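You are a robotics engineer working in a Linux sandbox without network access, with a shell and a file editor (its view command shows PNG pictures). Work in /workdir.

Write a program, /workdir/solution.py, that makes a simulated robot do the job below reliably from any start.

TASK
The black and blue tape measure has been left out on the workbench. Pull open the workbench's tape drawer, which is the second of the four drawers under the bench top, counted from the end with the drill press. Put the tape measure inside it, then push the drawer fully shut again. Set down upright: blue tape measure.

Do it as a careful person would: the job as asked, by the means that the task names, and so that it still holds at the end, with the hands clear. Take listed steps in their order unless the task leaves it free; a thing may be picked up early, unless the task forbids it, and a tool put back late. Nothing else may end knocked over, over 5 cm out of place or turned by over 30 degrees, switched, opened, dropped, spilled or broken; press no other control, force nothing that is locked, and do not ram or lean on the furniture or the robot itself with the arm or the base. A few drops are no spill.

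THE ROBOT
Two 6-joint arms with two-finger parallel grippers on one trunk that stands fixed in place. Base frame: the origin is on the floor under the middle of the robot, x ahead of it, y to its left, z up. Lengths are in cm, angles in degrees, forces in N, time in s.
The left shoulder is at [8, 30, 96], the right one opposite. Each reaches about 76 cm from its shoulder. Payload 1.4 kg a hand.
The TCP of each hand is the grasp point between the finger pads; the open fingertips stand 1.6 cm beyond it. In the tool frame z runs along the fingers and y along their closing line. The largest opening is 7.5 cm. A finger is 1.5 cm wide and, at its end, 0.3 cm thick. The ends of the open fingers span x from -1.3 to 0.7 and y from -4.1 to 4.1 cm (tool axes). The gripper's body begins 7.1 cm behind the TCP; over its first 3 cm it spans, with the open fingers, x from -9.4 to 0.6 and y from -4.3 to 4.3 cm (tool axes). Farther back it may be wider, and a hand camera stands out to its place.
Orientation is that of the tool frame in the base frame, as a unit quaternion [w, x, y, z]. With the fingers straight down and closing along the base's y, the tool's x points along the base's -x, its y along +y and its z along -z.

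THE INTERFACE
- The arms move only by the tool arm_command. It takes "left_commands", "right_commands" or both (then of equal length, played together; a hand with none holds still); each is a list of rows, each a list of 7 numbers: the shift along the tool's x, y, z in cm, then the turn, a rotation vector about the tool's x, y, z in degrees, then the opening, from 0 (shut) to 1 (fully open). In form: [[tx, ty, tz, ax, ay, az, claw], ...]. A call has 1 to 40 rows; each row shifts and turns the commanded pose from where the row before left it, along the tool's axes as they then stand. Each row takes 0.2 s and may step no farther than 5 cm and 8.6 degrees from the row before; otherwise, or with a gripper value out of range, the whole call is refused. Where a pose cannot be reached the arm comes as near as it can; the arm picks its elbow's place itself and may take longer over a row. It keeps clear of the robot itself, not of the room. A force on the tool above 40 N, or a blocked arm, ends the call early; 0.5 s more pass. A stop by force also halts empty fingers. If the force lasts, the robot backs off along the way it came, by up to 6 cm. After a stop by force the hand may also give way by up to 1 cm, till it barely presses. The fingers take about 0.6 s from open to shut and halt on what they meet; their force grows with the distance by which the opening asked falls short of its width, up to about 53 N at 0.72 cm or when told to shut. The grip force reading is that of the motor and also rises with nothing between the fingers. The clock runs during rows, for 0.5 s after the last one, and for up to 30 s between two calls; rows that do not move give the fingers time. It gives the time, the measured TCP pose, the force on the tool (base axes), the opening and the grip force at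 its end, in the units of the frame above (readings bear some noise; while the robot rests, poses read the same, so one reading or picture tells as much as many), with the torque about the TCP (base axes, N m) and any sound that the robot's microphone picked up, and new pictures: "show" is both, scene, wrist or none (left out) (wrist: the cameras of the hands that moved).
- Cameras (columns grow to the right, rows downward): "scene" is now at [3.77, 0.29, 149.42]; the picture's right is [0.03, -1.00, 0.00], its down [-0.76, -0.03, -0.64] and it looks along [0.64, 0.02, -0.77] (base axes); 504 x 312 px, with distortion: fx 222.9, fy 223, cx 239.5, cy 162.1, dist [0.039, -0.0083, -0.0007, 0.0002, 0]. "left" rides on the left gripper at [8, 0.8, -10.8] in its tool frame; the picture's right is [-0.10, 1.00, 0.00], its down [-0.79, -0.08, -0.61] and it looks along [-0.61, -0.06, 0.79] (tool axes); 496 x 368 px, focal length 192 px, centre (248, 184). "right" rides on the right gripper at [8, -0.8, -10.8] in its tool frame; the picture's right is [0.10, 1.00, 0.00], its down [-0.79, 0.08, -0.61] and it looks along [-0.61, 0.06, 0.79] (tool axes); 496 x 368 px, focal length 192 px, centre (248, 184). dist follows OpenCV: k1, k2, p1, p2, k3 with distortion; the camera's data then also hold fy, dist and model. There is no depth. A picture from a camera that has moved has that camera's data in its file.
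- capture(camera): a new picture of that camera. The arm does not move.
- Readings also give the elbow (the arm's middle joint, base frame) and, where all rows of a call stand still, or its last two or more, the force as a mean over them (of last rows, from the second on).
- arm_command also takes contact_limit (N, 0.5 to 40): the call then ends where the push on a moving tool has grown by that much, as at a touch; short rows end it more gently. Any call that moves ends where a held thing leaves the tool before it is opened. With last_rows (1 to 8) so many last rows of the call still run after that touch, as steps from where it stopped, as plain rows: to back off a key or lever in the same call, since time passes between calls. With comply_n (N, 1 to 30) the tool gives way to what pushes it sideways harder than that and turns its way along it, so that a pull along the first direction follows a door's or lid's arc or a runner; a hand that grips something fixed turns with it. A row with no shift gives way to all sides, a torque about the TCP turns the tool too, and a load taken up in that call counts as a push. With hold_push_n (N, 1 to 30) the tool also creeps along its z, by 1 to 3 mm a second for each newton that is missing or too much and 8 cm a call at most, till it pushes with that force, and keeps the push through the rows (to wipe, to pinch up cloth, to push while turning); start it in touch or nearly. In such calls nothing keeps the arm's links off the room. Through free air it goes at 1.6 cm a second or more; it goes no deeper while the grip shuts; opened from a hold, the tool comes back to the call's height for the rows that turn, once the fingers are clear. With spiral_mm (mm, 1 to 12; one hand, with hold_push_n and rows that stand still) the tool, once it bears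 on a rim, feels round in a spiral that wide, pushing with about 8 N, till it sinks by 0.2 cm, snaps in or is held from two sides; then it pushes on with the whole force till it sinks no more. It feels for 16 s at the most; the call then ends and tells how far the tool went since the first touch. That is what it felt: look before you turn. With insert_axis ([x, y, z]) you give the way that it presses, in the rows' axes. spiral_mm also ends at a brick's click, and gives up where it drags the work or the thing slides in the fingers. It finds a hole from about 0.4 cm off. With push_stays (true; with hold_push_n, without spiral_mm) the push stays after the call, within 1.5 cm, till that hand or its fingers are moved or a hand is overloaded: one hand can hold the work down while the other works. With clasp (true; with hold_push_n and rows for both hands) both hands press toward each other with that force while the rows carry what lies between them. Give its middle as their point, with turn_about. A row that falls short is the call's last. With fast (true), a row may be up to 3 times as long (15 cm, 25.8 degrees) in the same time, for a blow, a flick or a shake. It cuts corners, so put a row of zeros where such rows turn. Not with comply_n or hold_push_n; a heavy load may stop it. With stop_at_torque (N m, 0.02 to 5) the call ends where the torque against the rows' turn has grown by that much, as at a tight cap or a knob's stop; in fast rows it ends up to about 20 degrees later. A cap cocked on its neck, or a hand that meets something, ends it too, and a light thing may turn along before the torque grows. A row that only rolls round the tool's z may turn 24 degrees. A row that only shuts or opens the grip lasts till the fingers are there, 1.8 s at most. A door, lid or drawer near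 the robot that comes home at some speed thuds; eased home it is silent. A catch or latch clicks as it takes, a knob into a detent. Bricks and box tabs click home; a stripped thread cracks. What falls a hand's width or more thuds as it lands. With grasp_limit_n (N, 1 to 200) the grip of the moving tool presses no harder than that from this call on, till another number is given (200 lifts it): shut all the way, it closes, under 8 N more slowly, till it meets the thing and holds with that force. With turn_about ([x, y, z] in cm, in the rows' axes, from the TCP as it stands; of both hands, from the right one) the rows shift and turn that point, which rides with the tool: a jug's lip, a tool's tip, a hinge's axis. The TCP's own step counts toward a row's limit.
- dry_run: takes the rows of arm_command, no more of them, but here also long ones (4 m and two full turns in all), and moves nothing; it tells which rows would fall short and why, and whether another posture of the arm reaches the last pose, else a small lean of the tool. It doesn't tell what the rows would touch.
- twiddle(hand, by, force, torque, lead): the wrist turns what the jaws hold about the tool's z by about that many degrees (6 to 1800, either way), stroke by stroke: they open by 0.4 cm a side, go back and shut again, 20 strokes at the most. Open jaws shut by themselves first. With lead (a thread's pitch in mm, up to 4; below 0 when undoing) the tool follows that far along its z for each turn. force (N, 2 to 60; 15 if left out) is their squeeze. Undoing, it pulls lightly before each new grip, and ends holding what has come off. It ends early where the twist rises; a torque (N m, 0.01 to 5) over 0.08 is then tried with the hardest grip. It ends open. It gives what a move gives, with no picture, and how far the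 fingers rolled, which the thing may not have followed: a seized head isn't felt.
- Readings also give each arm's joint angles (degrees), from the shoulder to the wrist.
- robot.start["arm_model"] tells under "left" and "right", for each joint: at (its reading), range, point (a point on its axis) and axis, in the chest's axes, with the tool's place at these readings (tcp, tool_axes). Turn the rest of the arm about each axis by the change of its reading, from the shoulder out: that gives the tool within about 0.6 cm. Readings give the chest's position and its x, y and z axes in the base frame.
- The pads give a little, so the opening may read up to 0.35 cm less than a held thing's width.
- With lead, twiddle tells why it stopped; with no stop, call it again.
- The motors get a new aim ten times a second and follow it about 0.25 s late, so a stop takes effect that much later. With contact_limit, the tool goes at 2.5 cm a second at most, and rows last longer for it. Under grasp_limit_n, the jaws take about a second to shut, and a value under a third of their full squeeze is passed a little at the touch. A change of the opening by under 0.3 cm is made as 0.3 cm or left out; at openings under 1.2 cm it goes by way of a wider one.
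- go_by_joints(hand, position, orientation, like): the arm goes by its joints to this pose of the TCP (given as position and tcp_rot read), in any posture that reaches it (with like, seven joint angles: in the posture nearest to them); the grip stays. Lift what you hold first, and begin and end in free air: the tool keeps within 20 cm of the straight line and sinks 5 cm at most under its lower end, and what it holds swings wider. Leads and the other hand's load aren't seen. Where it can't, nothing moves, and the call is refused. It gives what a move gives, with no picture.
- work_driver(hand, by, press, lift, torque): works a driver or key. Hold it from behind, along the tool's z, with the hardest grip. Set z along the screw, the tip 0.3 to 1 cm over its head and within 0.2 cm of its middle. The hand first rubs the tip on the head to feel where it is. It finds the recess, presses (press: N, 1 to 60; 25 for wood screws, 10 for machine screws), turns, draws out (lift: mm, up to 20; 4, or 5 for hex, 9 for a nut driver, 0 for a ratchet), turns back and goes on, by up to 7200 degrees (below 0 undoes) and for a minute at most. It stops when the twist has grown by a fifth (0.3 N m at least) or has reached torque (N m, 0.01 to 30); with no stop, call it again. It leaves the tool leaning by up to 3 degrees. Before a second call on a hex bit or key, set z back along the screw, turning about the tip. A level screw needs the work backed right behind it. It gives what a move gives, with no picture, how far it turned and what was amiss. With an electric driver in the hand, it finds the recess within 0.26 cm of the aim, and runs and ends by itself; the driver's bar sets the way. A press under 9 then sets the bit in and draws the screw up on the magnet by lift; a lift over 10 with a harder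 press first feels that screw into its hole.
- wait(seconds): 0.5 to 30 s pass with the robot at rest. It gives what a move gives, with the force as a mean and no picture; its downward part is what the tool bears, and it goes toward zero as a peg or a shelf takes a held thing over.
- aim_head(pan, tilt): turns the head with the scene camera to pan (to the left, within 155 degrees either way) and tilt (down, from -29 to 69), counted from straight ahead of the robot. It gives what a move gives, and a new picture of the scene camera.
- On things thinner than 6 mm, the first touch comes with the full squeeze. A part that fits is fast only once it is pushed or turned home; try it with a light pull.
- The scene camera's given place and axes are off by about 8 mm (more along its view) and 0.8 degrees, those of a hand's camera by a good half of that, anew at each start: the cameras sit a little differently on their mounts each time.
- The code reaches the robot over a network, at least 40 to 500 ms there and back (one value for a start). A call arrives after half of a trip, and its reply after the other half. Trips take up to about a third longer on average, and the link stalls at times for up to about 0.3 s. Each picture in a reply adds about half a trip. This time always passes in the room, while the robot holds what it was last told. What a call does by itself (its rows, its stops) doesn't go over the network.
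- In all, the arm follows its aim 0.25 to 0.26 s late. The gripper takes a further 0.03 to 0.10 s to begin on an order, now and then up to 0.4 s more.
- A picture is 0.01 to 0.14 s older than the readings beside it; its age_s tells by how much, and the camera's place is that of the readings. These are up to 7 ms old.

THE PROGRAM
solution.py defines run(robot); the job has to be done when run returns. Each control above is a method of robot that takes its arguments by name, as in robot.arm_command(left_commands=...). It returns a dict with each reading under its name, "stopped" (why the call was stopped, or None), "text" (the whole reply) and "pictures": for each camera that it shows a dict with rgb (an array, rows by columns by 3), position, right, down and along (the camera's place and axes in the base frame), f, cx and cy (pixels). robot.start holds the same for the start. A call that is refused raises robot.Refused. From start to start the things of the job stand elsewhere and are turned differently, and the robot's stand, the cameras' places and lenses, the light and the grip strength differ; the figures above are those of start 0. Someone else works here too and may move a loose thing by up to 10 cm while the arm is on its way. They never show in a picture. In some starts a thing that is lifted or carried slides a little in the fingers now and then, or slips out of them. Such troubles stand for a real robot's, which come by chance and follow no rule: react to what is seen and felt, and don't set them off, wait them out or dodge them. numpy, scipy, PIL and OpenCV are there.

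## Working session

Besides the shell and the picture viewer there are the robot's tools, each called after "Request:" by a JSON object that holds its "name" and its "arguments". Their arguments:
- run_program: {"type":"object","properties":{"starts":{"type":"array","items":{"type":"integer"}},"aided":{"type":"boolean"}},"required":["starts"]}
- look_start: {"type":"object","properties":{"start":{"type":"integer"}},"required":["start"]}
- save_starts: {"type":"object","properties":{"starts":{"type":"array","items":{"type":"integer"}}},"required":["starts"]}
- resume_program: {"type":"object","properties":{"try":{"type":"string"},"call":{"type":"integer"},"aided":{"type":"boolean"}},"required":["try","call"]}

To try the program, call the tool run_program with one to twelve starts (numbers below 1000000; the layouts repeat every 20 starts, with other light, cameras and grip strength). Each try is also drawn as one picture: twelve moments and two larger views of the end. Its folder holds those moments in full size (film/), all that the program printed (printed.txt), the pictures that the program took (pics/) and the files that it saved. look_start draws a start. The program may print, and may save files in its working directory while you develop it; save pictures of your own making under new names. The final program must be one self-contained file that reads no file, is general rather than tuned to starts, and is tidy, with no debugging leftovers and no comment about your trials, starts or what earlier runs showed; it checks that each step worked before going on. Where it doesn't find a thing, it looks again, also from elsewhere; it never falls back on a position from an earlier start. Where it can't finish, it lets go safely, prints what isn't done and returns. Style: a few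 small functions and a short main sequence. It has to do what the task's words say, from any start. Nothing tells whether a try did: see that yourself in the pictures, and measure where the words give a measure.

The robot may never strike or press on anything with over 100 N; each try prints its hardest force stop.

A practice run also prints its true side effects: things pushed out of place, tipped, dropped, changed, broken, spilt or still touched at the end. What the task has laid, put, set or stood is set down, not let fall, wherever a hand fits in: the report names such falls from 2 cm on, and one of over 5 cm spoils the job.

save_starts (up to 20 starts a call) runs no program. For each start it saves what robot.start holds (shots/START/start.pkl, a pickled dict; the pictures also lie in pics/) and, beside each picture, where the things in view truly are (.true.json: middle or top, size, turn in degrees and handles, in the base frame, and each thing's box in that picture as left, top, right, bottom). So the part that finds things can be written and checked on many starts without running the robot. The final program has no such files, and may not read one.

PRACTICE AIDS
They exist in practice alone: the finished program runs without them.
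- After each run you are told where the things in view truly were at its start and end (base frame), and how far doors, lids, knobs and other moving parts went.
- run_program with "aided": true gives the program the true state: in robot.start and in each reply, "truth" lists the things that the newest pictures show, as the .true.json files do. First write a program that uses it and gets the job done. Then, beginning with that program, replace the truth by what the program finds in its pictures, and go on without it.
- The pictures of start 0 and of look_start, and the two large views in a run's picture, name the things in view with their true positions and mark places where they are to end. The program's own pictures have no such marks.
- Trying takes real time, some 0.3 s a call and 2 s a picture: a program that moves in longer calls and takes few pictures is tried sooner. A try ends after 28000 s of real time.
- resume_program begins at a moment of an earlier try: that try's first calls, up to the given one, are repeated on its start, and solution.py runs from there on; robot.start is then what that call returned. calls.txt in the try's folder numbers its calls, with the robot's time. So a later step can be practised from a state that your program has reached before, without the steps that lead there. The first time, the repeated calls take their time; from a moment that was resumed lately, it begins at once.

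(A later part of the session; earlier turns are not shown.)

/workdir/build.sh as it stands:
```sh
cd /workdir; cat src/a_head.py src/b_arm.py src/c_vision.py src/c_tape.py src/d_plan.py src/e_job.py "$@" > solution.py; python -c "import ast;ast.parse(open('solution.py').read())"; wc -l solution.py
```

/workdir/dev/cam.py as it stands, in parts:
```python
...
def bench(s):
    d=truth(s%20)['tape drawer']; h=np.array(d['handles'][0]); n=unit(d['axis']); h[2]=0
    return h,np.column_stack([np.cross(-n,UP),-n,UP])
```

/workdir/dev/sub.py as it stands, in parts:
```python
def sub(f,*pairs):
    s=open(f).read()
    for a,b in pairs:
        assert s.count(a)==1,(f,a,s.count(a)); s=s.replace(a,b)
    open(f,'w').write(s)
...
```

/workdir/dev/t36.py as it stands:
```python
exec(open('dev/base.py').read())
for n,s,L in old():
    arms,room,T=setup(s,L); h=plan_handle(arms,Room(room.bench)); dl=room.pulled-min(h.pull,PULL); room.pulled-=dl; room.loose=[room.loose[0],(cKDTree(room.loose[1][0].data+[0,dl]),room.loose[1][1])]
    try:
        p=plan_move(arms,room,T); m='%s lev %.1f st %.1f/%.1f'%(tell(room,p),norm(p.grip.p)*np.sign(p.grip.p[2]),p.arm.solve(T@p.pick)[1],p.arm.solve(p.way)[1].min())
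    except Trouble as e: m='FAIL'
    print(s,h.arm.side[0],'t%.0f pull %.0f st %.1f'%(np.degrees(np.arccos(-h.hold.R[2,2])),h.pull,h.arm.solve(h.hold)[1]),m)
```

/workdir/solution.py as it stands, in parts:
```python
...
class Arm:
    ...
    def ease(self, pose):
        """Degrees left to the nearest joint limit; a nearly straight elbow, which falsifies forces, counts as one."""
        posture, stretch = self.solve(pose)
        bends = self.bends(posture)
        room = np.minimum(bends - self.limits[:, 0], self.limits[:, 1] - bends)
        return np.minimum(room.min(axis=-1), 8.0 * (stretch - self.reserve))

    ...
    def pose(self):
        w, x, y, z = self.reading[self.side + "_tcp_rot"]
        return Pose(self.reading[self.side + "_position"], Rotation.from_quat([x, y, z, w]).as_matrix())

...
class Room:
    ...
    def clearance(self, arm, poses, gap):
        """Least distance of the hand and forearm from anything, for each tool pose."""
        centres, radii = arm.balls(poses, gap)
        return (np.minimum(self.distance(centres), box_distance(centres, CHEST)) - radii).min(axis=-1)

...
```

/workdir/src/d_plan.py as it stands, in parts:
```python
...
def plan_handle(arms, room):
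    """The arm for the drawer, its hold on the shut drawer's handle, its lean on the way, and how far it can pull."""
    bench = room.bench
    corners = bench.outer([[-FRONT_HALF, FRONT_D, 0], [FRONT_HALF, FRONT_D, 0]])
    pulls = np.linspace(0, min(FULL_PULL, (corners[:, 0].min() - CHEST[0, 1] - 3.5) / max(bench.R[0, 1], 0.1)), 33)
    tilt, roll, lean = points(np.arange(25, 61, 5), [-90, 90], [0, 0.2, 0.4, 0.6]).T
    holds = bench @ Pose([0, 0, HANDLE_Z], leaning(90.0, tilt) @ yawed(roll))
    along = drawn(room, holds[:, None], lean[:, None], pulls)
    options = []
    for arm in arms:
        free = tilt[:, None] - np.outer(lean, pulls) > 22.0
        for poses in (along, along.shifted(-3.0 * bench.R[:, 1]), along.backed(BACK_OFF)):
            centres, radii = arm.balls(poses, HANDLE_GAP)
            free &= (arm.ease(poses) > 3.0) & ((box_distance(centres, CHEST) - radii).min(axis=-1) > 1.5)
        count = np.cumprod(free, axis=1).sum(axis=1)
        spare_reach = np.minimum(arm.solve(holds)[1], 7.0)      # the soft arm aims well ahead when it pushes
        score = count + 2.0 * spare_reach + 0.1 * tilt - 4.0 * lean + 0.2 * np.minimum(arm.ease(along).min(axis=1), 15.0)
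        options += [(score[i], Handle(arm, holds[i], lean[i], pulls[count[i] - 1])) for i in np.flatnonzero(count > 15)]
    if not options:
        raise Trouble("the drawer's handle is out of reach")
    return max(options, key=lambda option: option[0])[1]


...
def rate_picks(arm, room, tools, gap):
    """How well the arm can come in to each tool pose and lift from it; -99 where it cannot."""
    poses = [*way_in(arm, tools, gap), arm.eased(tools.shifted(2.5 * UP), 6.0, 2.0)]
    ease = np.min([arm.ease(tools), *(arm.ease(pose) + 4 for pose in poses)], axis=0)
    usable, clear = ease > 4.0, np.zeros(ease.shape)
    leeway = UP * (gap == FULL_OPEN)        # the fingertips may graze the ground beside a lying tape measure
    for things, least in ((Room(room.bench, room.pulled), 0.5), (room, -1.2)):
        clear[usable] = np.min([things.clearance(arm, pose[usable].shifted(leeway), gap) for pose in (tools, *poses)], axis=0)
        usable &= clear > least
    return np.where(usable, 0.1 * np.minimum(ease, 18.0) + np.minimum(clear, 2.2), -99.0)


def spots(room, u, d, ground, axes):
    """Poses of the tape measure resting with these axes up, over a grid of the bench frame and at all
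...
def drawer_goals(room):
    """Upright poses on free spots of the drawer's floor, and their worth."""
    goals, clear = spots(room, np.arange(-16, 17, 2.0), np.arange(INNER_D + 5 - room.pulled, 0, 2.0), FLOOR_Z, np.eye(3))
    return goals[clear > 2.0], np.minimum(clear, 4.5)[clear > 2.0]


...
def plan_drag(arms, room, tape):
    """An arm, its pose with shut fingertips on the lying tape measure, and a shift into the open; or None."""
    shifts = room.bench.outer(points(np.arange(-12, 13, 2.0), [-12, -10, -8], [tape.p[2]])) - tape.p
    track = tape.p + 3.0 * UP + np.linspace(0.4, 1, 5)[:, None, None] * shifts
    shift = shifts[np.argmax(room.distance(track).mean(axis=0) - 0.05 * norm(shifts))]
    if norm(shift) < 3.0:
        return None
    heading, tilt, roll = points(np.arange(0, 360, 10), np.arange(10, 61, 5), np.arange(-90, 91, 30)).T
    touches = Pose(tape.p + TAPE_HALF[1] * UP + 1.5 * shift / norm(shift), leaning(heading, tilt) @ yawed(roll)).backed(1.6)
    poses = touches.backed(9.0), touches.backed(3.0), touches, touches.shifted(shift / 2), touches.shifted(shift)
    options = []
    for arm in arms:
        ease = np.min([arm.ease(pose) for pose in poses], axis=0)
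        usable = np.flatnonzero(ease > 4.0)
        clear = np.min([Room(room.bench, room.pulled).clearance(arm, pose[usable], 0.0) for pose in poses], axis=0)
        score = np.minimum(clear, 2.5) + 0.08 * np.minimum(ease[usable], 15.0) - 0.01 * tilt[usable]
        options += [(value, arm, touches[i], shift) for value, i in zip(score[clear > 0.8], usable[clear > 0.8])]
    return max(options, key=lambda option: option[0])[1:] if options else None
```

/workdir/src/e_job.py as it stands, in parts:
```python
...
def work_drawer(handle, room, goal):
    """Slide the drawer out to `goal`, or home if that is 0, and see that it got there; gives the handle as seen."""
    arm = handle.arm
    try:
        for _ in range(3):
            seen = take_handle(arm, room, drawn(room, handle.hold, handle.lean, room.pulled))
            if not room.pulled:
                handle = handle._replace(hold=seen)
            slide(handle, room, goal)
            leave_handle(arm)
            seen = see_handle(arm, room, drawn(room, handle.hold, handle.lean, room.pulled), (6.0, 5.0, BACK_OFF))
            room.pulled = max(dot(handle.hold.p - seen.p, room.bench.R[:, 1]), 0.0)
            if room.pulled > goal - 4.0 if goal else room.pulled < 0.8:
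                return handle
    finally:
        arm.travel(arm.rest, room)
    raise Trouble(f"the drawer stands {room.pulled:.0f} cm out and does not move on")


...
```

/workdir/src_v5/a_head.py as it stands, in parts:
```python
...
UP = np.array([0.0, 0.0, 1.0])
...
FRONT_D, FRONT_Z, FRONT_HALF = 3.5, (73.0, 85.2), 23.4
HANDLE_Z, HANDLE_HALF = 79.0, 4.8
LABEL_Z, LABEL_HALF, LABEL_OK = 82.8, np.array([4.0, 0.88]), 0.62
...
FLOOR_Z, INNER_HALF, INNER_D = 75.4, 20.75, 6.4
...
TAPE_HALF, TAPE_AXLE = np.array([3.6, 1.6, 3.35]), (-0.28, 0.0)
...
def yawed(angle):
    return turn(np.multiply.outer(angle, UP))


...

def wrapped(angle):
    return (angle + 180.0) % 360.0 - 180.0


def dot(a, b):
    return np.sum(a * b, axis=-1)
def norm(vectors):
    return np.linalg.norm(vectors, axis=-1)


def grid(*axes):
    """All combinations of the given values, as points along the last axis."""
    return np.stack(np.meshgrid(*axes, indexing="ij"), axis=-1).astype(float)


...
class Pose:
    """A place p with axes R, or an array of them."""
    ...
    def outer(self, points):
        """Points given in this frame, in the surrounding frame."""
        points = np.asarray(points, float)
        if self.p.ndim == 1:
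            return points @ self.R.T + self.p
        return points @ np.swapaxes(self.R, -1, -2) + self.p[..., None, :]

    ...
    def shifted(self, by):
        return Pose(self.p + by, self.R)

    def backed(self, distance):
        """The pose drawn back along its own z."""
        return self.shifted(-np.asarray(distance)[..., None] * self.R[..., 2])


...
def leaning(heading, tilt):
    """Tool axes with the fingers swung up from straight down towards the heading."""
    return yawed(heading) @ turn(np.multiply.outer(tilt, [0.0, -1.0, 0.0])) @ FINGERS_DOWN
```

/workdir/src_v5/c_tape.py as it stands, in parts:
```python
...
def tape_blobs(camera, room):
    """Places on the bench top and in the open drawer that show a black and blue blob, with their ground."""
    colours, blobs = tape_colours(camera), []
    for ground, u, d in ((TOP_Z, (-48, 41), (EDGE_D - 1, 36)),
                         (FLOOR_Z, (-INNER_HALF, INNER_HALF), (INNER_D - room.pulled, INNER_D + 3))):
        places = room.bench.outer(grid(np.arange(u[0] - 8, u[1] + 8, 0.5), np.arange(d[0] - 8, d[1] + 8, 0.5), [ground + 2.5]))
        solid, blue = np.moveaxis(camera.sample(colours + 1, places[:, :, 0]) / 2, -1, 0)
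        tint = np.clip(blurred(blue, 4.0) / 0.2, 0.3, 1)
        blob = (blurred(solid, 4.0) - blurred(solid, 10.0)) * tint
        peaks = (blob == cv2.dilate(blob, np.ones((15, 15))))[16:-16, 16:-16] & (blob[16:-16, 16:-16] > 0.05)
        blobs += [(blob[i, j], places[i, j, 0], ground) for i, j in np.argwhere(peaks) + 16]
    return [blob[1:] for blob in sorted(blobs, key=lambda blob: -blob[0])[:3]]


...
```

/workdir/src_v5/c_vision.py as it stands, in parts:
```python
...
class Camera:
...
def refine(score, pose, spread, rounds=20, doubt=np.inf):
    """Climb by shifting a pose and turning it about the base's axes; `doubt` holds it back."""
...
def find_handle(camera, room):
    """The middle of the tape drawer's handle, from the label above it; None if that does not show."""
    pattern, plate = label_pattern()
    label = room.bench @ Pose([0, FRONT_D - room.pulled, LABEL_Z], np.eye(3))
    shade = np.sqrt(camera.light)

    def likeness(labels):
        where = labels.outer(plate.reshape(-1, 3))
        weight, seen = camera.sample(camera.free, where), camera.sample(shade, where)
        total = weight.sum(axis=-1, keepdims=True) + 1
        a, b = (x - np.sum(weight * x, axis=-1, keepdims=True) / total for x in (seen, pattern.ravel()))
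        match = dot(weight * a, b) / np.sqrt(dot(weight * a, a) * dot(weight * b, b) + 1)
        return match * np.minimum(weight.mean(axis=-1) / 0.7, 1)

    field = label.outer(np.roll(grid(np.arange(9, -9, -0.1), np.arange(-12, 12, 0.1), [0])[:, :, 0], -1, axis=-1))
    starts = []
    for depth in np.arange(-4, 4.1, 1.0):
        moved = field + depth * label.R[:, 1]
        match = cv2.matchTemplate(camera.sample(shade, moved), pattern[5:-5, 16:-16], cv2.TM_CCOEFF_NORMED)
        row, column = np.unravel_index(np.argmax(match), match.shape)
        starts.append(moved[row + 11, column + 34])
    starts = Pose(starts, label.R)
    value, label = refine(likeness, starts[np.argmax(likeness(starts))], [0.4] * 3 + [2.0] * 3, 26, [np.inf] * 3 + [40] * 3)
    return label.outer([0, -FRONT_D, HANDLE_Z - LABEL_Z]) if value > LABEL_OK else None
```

Request:
{"name": "run_program", "arguments": {"starts": [0,13,15], "aided": true}}

```text
start 0: the program ran to its end; ended at 218 s after 94 calls; force stops 0; side effects: none; picture: runs/034_start0/film.png
truly, at the start (base frame, cm): tape drawer middle [71.9, -23.5, 77.7], slid to 0.0 (shut 0.0, open 33.0); tape measure middle [51.4, -29.0, 93.3], turned -180.0 degrees; pine block middle [41.4, -37.1, 91.9], turned -135.0 degrees; pine block middle [46.3, -42.1, 91.9], turned -135.0 degrees; pine block middle [51.3, -47.0, 91.9], turned -135.0 degrees; rag drawer middle [38.3, -57.0, 77.7], slid to 0.0 (shut 0.0, open 33.0)
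truly, at the end (base frame, cm): tape drawer middle [71.9, -23.4, 77.7], slid to 0.01 (shut 0.0, open 33.0); chuck guard middle [36.1, -61.5, 117.5], turned to 100.0 degrees (shut 0.0, open 100.0); pine block middle [41.4, -37.1, 91.9], turned -135.0 degrees; pine block middle [46.3, -42.1, 91.9], turned -135.0 degrees; pine block middle [51.3, -47.0, 91.9], turned -135.0 degrees; drill chuck middle [39.2, -73.2, 116.1], turned to 0.0 degrees (shut 0.0, open 360.0); drill quill middle [39.2, -73.2, 120.9], slid to -0.0 (shut 0.0, open 5.5); rag drawer middle [38.3, -57.0, 77.7], slid to 0.0 (shut 0.0, open 33.0)
truly, parts that move: tape drawer slides from 0 (shut) to 330 (open) mm: 0 at the start, 0 to 270.7 on the way, 0.1 at the end; rag drawer slides from 0 (shut) to 330 (open) mm: 0 at the start, 0 to 0 on the way, 0 at the end; chuck guard turns from 0 (shut) to 100 (open) degrees: 100 at the start, 100 to 100 on the way, 100 at the end; drill chuck turns from 0 (shut) to 360 (open) degrees: 0 at the start, 0 to 0 on the way, 0 at the end; drill quill slides from 0 (shut) to 55 (open) mm: -0 at the start, -0 to -0 on the way, -0 at the end; drill switch turns from 0 (shut) to 50 (open) degrees: -0 at the start, -0 to -0 on the way, -0 at the end; drill speed dial turns from 0 (shut) to 120 (open) degrees: -0 at the start, -0 to -0 on the way, -0 at the end; ultrasonic bath timer knob turns from 0 (shut) to 270 (open) degrees: 0 at the start, 0 to 0 on the way, 0 at the end
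F 0.75 [53.3,-10.8,93.7] +z y25
F 0.63 [58.3,9.,76.8] +y y80
F -0.18 [84.3,1.4,97.9] +z y41
hand search -> None
F 2.09 [50.4,-28.1,94.2] +z y176
F 0.74 [90.5,0.2,93.3] +z y34
F 0.42 [58.9,9.2,77.8] +y y84
hand search -> [50.4,-28.1,94.2] +z y176
S [50.4,-28.1,93.3] +z y176 b[18.7,10.8,93.3]
P right 15.8 tilt24 goal [42.3,-10.2,78.7] +z y164 b[12.,-7.7,78.7]
F 1.94 [51.7,-28.7,93.4] +z y179
T 1.77 [-0.,-0.4,0.1]
T 1.86 [-0.5,0.1,0.2]
grip 3.22
down [43.3,-9.8,78.5]
F 1.69 [43.9,-9.,78.3] +z y166
F 0.79 [73.5,-4.,79.7] +z y24
F 0.58 [56.3,8.4,78.2] +y y174
hand search -> [43.9,-9.,78.3] +z y166
S [43.9,-9.,78.8] +z y166 b[10.1,-7.4,78.7]
Done: the tape measure stands in the shut drawer.

start 13: the program ran to its end; ended at 210 s after 93 calls; force stops 0; side effects: none; picture: runs/034_start13/film.png
truly, at the start (base frame, cm): tape drawer middle [73.0, 29.5, 77.7], slid to 0.0 (shut 0.0, open 33.0); tape measure middle [69.0, 12.6, 93.3], turned 124.0 degrees; sanding block middle [41.7, 46.7, 91.5], turned -135.0 degrees; wrench drawer middle [39.4, 63.1, 77.7], slid to 0.0 (shut 0.0, open 33.0)
truly, at the end (base frame, cm): tape drawer middle [73.0, 29.5, 77.7], slid to -0.0 (shut 0.0, open 33.0); tape measure middle [80.2, 17.0, 78.7], turned 118.0 degrees; sanding block middle [41.7, 46.7, 91.5], turned -135.0 degrees; rechargeable battery middle [19.4, 66.1, 90.7], turned -135.0 degrees; wrench drawer middle [39.4, 63.1, 77.7], slid to 0.0 (shut 0.0, open 33.0); battery charger middle [30.4, 79.9, 93.2], turned -45.0 degrees
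truly, parts that move: tape drawer slides from 0 (shut) to 330 (open) mm: 0 at the start, 0 to 262.7 on the way, -0 at the end; wrench drawer slides from 0 (shut) to 330 (open) mm: 0 at the start, 0 to 0 on the way, 0 at the end; charger switch turns from 0 (shut) to 50 (open) degrees: -0 at the start, -0 to -0 on the way, -0 at the end; ultrasonic bath timer knob turns from 0 (shut) to 270 (open) degrees: 0 at the start, 0 to 0 on the way, 0 at the end; ultrasonic bath power button slides from 0 (shut) to 2 (open) mm: -0 at the start, -0 to -0 on the way, -0 at the end; rag drawer slides from 0 (shut) to 330 (open) mm: 0 at the start, 0 to 0 on the way, 0 at the end
F 1.60 [65.4,12.5,93.4] +y y116
F 0.00 [47.1,12.5,94.8] +z y67
F 0.51 [89.9,-9.8,94.8] +y y102
hand search -> [65.4,12.5,93.4] +y y116
S [65.4,12.5,91.6] +y y116 b[6.7,5.6,91.6]
F 2.11 [68.8,12.5,92.6] +z y124
P left 9.3 tilt53 goal [60.3,0.1,78.8] +z y119 b[12.,-6.7,78.8]
F 2.09 [69.1,12.8,92.2] +z y123
T 1.56 [-0.6,0.6,0.8]
T 1.47 [-0.1,-0.3,0.]
grip 3.20
down [61.3,-0.7,78.4]
F 1.90 [60.5,-1.1,78.7] +z y116
F 0.00 [46.5,12.4,94.2] +z y71
F 0.00 [46.,11.2,94.3] +z y56
hand search -> [60.5,-1.1,78.7] +z y116
S [60.5,-1.1,78.8] +z y116 b[12.9,-7.4,78.8]
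Done: the tape measure stands in the shut drawer.

start 15: the program ran to its end; ended at 174 s after 85 calls; force stops 0; side effects: none; picture: runs/034_start15/film.png
truly, at the start (base frame, cm): tape drawer middle [75.4, -19.9, 77.7], slid to 0.0 (shut 0.0, open 33.0); tape measure middle [58.7, -19.1, 93.3], turned -45.0 degrees; pine block middle [44.9, -33.6, 91.9], turned -135.0 degrees; pine block middle [49.9, -38.5, 91.9], turned -135.0 degrees; pine block middle [54.8, -43.5, 91.9], turned -135.0 degrees; rag drawer middle [41.8, -53.5, 77.7], slid to 0.0 (shut 0.0, open 33.0)
truly, at the end (base frame, cm): tape drawer middle [75.4, -19.9, 77.7], slid to 0.0 (shut 0.0, open 33.0); pine block middle [44.9, -33.6, 91.9], turned -135.0 degrees; pine block middle [49.9, -38.5, 91.9], turned -135.0 degrees; pine block middle [54.8, -43.5, 91.9], turned -135.0 degrees; drill quill middle [42.8, -69.7, 120.9], slid to -0.0 (shut 0.0, open 5.5); rag drawer middle [41.8, -53.5, 77.7], slid to 0.0 (shut 0.0, open 33.0)
truly, parts that move: tape drawer slides from 0 (shut) to 330 (open) mm: 0 at the start, 0 to 262.4 on the way, 0 at the end; rag drawer slides from 0 (shut) to 330 (open) mm: 0 at the start, 0 to 0 on the way, 0 at the end; chuck guard turns from 0 (shut) to 100 (open) degrees: 100 at the start, 100 to 100 on the way, 100 at the end; drill chuck turns from 0 (shut) to 360 (open) degrees: 0 at the start, 0 to 0 on the way, 0 at the end; drill switch turns from 0 (shut) to 50 (open) degrees: -0 at the start, -0 to -0 on the way, -0 at the end; drill quill slides from 0 (shut) to 55 (open) mm: -0 at the start, -0 to -0 on the way, -0 at the end; drill speed dial turns from 0 (shut) to 120 (open) degrees: -0 at the start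, -0 to -0 on the way, -0 at the end; drill feed handle turns from 0 (shut) to 100 (open) degrees: -0 at the start, -0 to -0 on the way, -0 at the end
F 1.81 [58.1,-18.4,94.3] +z y-44
F 1.64 [57.9,-18.4,94.3] +z y-45
F 0.08 [80.4,2.4,98.5] +z y75
hand search -> [58.1,-18.4,94.3] +z y-44
S [58.1,-18.4,93.3] +z y-44 b[11.3,9.6,93.3]
P right 13.9 tilt44 goal [48.5,-7.2,78.7] +z y-15 b[10.,-5.1,78.7]
F 1.92 [59.3,-18.7,94.5] +z y-46
T 1.89 [-0.5,0.5,0.1]
T 1.83 [0.1,-0.4,-0.3]
grip 3.15
down [49.6,-6.5,79.4]
F 1.77 [51.8,-5.9,79.6] +z y-13
F 0.68 [54.4,-8.1,93.9] +z y24
F 0.58 [58.,6.9,82.5] +y y77
hand search -> [51.8,-5.9,79.6] +z y-13
S [51.8,-5.9,78.8] +z y-13 b[6.7,-3.7,78.7]
Done: the tape measure stands in the shut drawer.
```

```bash
cd /workdir && sh build.sh && cat > dev/lint.py <<'E'
import ast,re,collections
src=open('solution.py').read(); T=ast.parse(src)
names=collections.Counter(re.findall(r'[A-Za-z_]\w*',re.sub(r'""".*?"""|#.*','',src)))
defs=[n.name for n in ast.walk(T) if isinstance(n,(ast.FunctionDef,ast.ClassDef))]+[t.id for n in T.body if isinstance(n,ast.Assign) for x in n.targets for t in ast.walk(x) if isinstance(t,ast.Name)]
print('unused top:',[d for d in defs if names[d]<2 and not d.startswith('__')])
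for f in ast.walk(T):
    if isinstance(f,ast.FunctionDef):
        st={n.id for n in ast.walk(f) if isinstance(n,ast.Name) and isinstance(n.ctx,ast.Store)}|{a.arg for a in f.args.args}
        ld={n.id for n in ast.walk(f) if isinstance(n,ast.Name) and isinstance(n.ctx,ast.Load)}
        if st-ld-{'_','self'}: print('unused local',f.name,st-ld-{'_','self'})
        if f.end_lineno-f.lineno>22: print('long',f.name,f.end_lineno-f.lineno+1)
for i,l in enumerate(src.splitlines(),1):
    if len(l)>120: print('wide',i,len(l),l.strip()[:60])
    if re.search(r'truth|open\(|pickle|print\(|#',l) and '-----' not in l: print(i,l.strip()[:150])
E
python dev/lint.py
```

```text
1294 solution.py
unused top: ['wrapped', 'run', 'HANDLE_HALF']
long find_handle 24
long take_tape 26
16 # The workbench and its drawers.
19 DRAWERS_U = PITCH * np.array([1.0, 0.0, -1.0, -2.0])    # from the drill press end
30 # The tape measure: x towards its mouth, y across it, z up, from the middle of its box.
32 TAPE_OK = 0.85                                        # least evidence in a picture
33 TAPE_RESTS = [(0, 0, 0), (90, 0, 0), (-90, 0, 0), (0, -101, 0)]     # upright, on a side, on its back end
35 # The robot.
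38 (0.47, 2.07, -4.23), (0.2, 2.8, -5.9)])      # outline from the inner face round the tip
202 self.mount, self.reserve = np.zeros(3), 0.8       # the reserve of reach is given up only in need
284 print(f"{self.side} arm stopped: {self.reading['stopped']}")
382 self.bench, self.pulled, self.loose = bench, pulled, loose      # loose: (footprints, their top)
392 (ENDS_U[0], -INNER_HALF, FRONT_D, 80, low, TOP_Z),   # the other drawers
394 (*ENDS_U, 38, 80, TOP_Z, 150),                       # appliances along the wall
395 (PITCH, ENDS_U[1], 18, 80, TOP_Z, 170),              # drill press
436 self.free = np.ones_like(red)       # 0 where the hand hides the room
wide 609 124 value, label = refine(likeness, starts[np.argmax(likeness(st
wide 683 127 places = room.bench.outer(grid(np.arange(u[0] - 8, u[1] + 8,
739 odd = (seen - np.percentile(seen, 40, axis=0)).max(axis=-1) > 0.042      # each plank has its own colour
772 spare_reach = np.minimum(arm.solve(holds)[1], 7.0)      # the soft arm aims well ahead when it pushes
wide 773 121 score = count + 2.0 * spare_reach + 0.1 * tilt - 4.0 * lean 
836 leeway = UP * (gap == FULL_OPEN)        # the fingertips may graze the ground beside a lying tape measure
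wide 838 126 clear[usable] = np.min([things.clearance(arm, pose[usable].s
wide 861 121 goals, clear = spots(room, np.arange(-16, 17, 2.0), np.arang
wide 950 124 touches = Pose(tape.p + TAPE_HALF[1] * UP + 1.5 * shift / no
999 print(f"{trouble}; looking further")
1119 known = upright(tape) or on_side(tape)      # seen edge on, a tape measure on its end looks upright
1124 same_place = norm((seen.p - tape.p)[:2]) < 3.2      # the soft arm does not know its own place better
1267 print(f"{trouble}; looking again")
1293 print(f"Stopped, because {trouble}.")
1294 print(f"Not done: {', '.join(undone)}." if undone else "Done: the tape measure stands in the shut drawer.")
```

```bash
cd /workdir && cat > /tmp/e3.py <<'E'
exec(open('dev/sub.py').read())
sub('src/a_head.py',("""def wrapped(angle):
    return (angle + 180.0) % 360.0 - 180.0


""",""),("HANDLE_Z, HANDLE_HALF = 79.0, 4.8","HANDLE_Z = 79.0"),
("TAPE_OK = 0.85                                        # least","TAPE_OK = 0.85      # least"))
sub('src/c_vision.py',("""    value, label = refine(likeness, starts[np.argmax(likeness(starts))], [0.4] * 3 + [2.0] * 3, 26, [np.inf] * 3 + [40] * 3)
""","""    best = starts[np.argmax(likeness(starts))]
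    value, label = refine(likeness, best, [0.4] * 3 + [2.0] * 3, 26, [np.inf] * 3 + [40] * 3)
"""))
sub('src/c_tape.py',("""        places = room.bench.outer(grid(np.arange(u[0] - 8, u[1] + 8, 0.5), np.arange(d[0] - 8, d[1] + 8, 0.5), [ground + 2.5]))
""","""        area = [np.arange(low - 8, high + 8, 0.5) for low, high in (u, d)]
        places = room.bench.outer(grid(*area, [ground + 2.5]))
"""))
sub('src/d_plan.py',("""        score = count + 2.0 * spare_reach + 0.1 * tilt - 4.0 * lean + 0.2 * np.minimum(arm.ease(along).min(axis=1), 15.0)
""","""        ease = np.minimum(arm.ease(along).min(axis=1), 15.0)
        score = count + 2.0 * spare_reach + 0.1 * tilt - 4.0 * lean + 0.2 * ease
"""),("""        clear[usable] = np.min([things.clearance(arm, pose[usable].shifted(leeway), gap) for pose in (tools, *poses)], axis=0)
""","""        clears = [things.clearance(arm, pose[usable].shifted(leeway), gap) for pose in (tools, *poses)]
        clear[usable] = np.min(clears, axis=0)
"""),("""    goals, clear = spots(room, np.arange(-16, 17, 2.0), np.arange(INNER_D + 5 - room.pulled, 0, 2.0), FLOOR_Z, np.eye(3))
""","""    u, d = np.arange(-16, 17, 2.0), np.arange(INNER_D + 5 - room.pulled, 0, 2.0)
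    goals, clear = spots(room, u, d, FLOOR_Z, np.eye(3))
"""),("""    touches = Pose(tape.p + TAPE_HALF[1] * UP + 1.5 * shift / norm(shift), leaning(heading, tilt) @ yawed(roll)).backed(1.6)
""","""    spot = tape.p + TAPE_HALF[1] * UP + 1.5 * shift / norm(shift)
    touches = Pose(spot, leaning(heading, tilt) @ yawed(roll)).backed(1.6)
"""))
sub('src/e_job.py',("if room.pulled > goal - 4.0 if goal else room.pulled < 0.8:","if (room.pulled > goal - 4.0) if goal else (room.pulled < 0.8):"))
E
python /tmp/e3.py && sh build.sh && python dev/lint.py | grep -E 'unused|wide|long' ; python dev/t36.py | head -4; tail -22 solution.py; cp solution.py final_v1.py
```

```text
1296 solution.py
unused top: ['run']
long find_handle 25
long take_tape 26
390 (*ENDS_U, 38, 80, TOP_Z, 150),                       # appliances along the wall
0 l t55 pull 32 st 9.3 r 15.8 goal [ 12. -10.  79.] +z tilt 12 lev -0.4 st 4.1/3.6
13 r t60 pull 32 st 7.0 l 7.0 goal [12. -8. 79.] +z tilt 56 lev 0.6 st 1.6/2.8
2 l t60 pull 32 st 7.0 r 15.6 goal [12. -8. 79.] +z tilt 24 lev -0.4 st 9.2/7.7
3 l t45 pull 27 st 7.8 r 15.7 goal [12. -8. 79.] +z tilt 24 lev -0.4 st 7.8/6.5
    return stowed(tape) and not doubt


# ---------------------------------------------------------------- the job

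def run(robot):
    arms = [Arm(robot, side) for side in ("left", "right")]
    undone = ["open the tape drawer", "put the tape measure in", "shut the drawer", "stand the tape measure upright"]
    try:
        for arm in arms:
            arm.get_ready()
        room, handle = find_drawer(robot, arms)
        handle = work_drawer(handle, room, min(handle.pull, PULL))
        undone.pop(0)
        if stow_tape(robot, arms, room, handle):
            undone.pop()
        undone.pop(0)
        work_drawer(handle, room, 0.0)
        undone.pop(0)
    except (Trouble, robot.Refused) as trouble:
        print(f"Stopped, because {trouble}.")
    print(f"Not done: {', '.join(undone)}." if undone else "Done: the tape measure stands in the shut drawer.")
```

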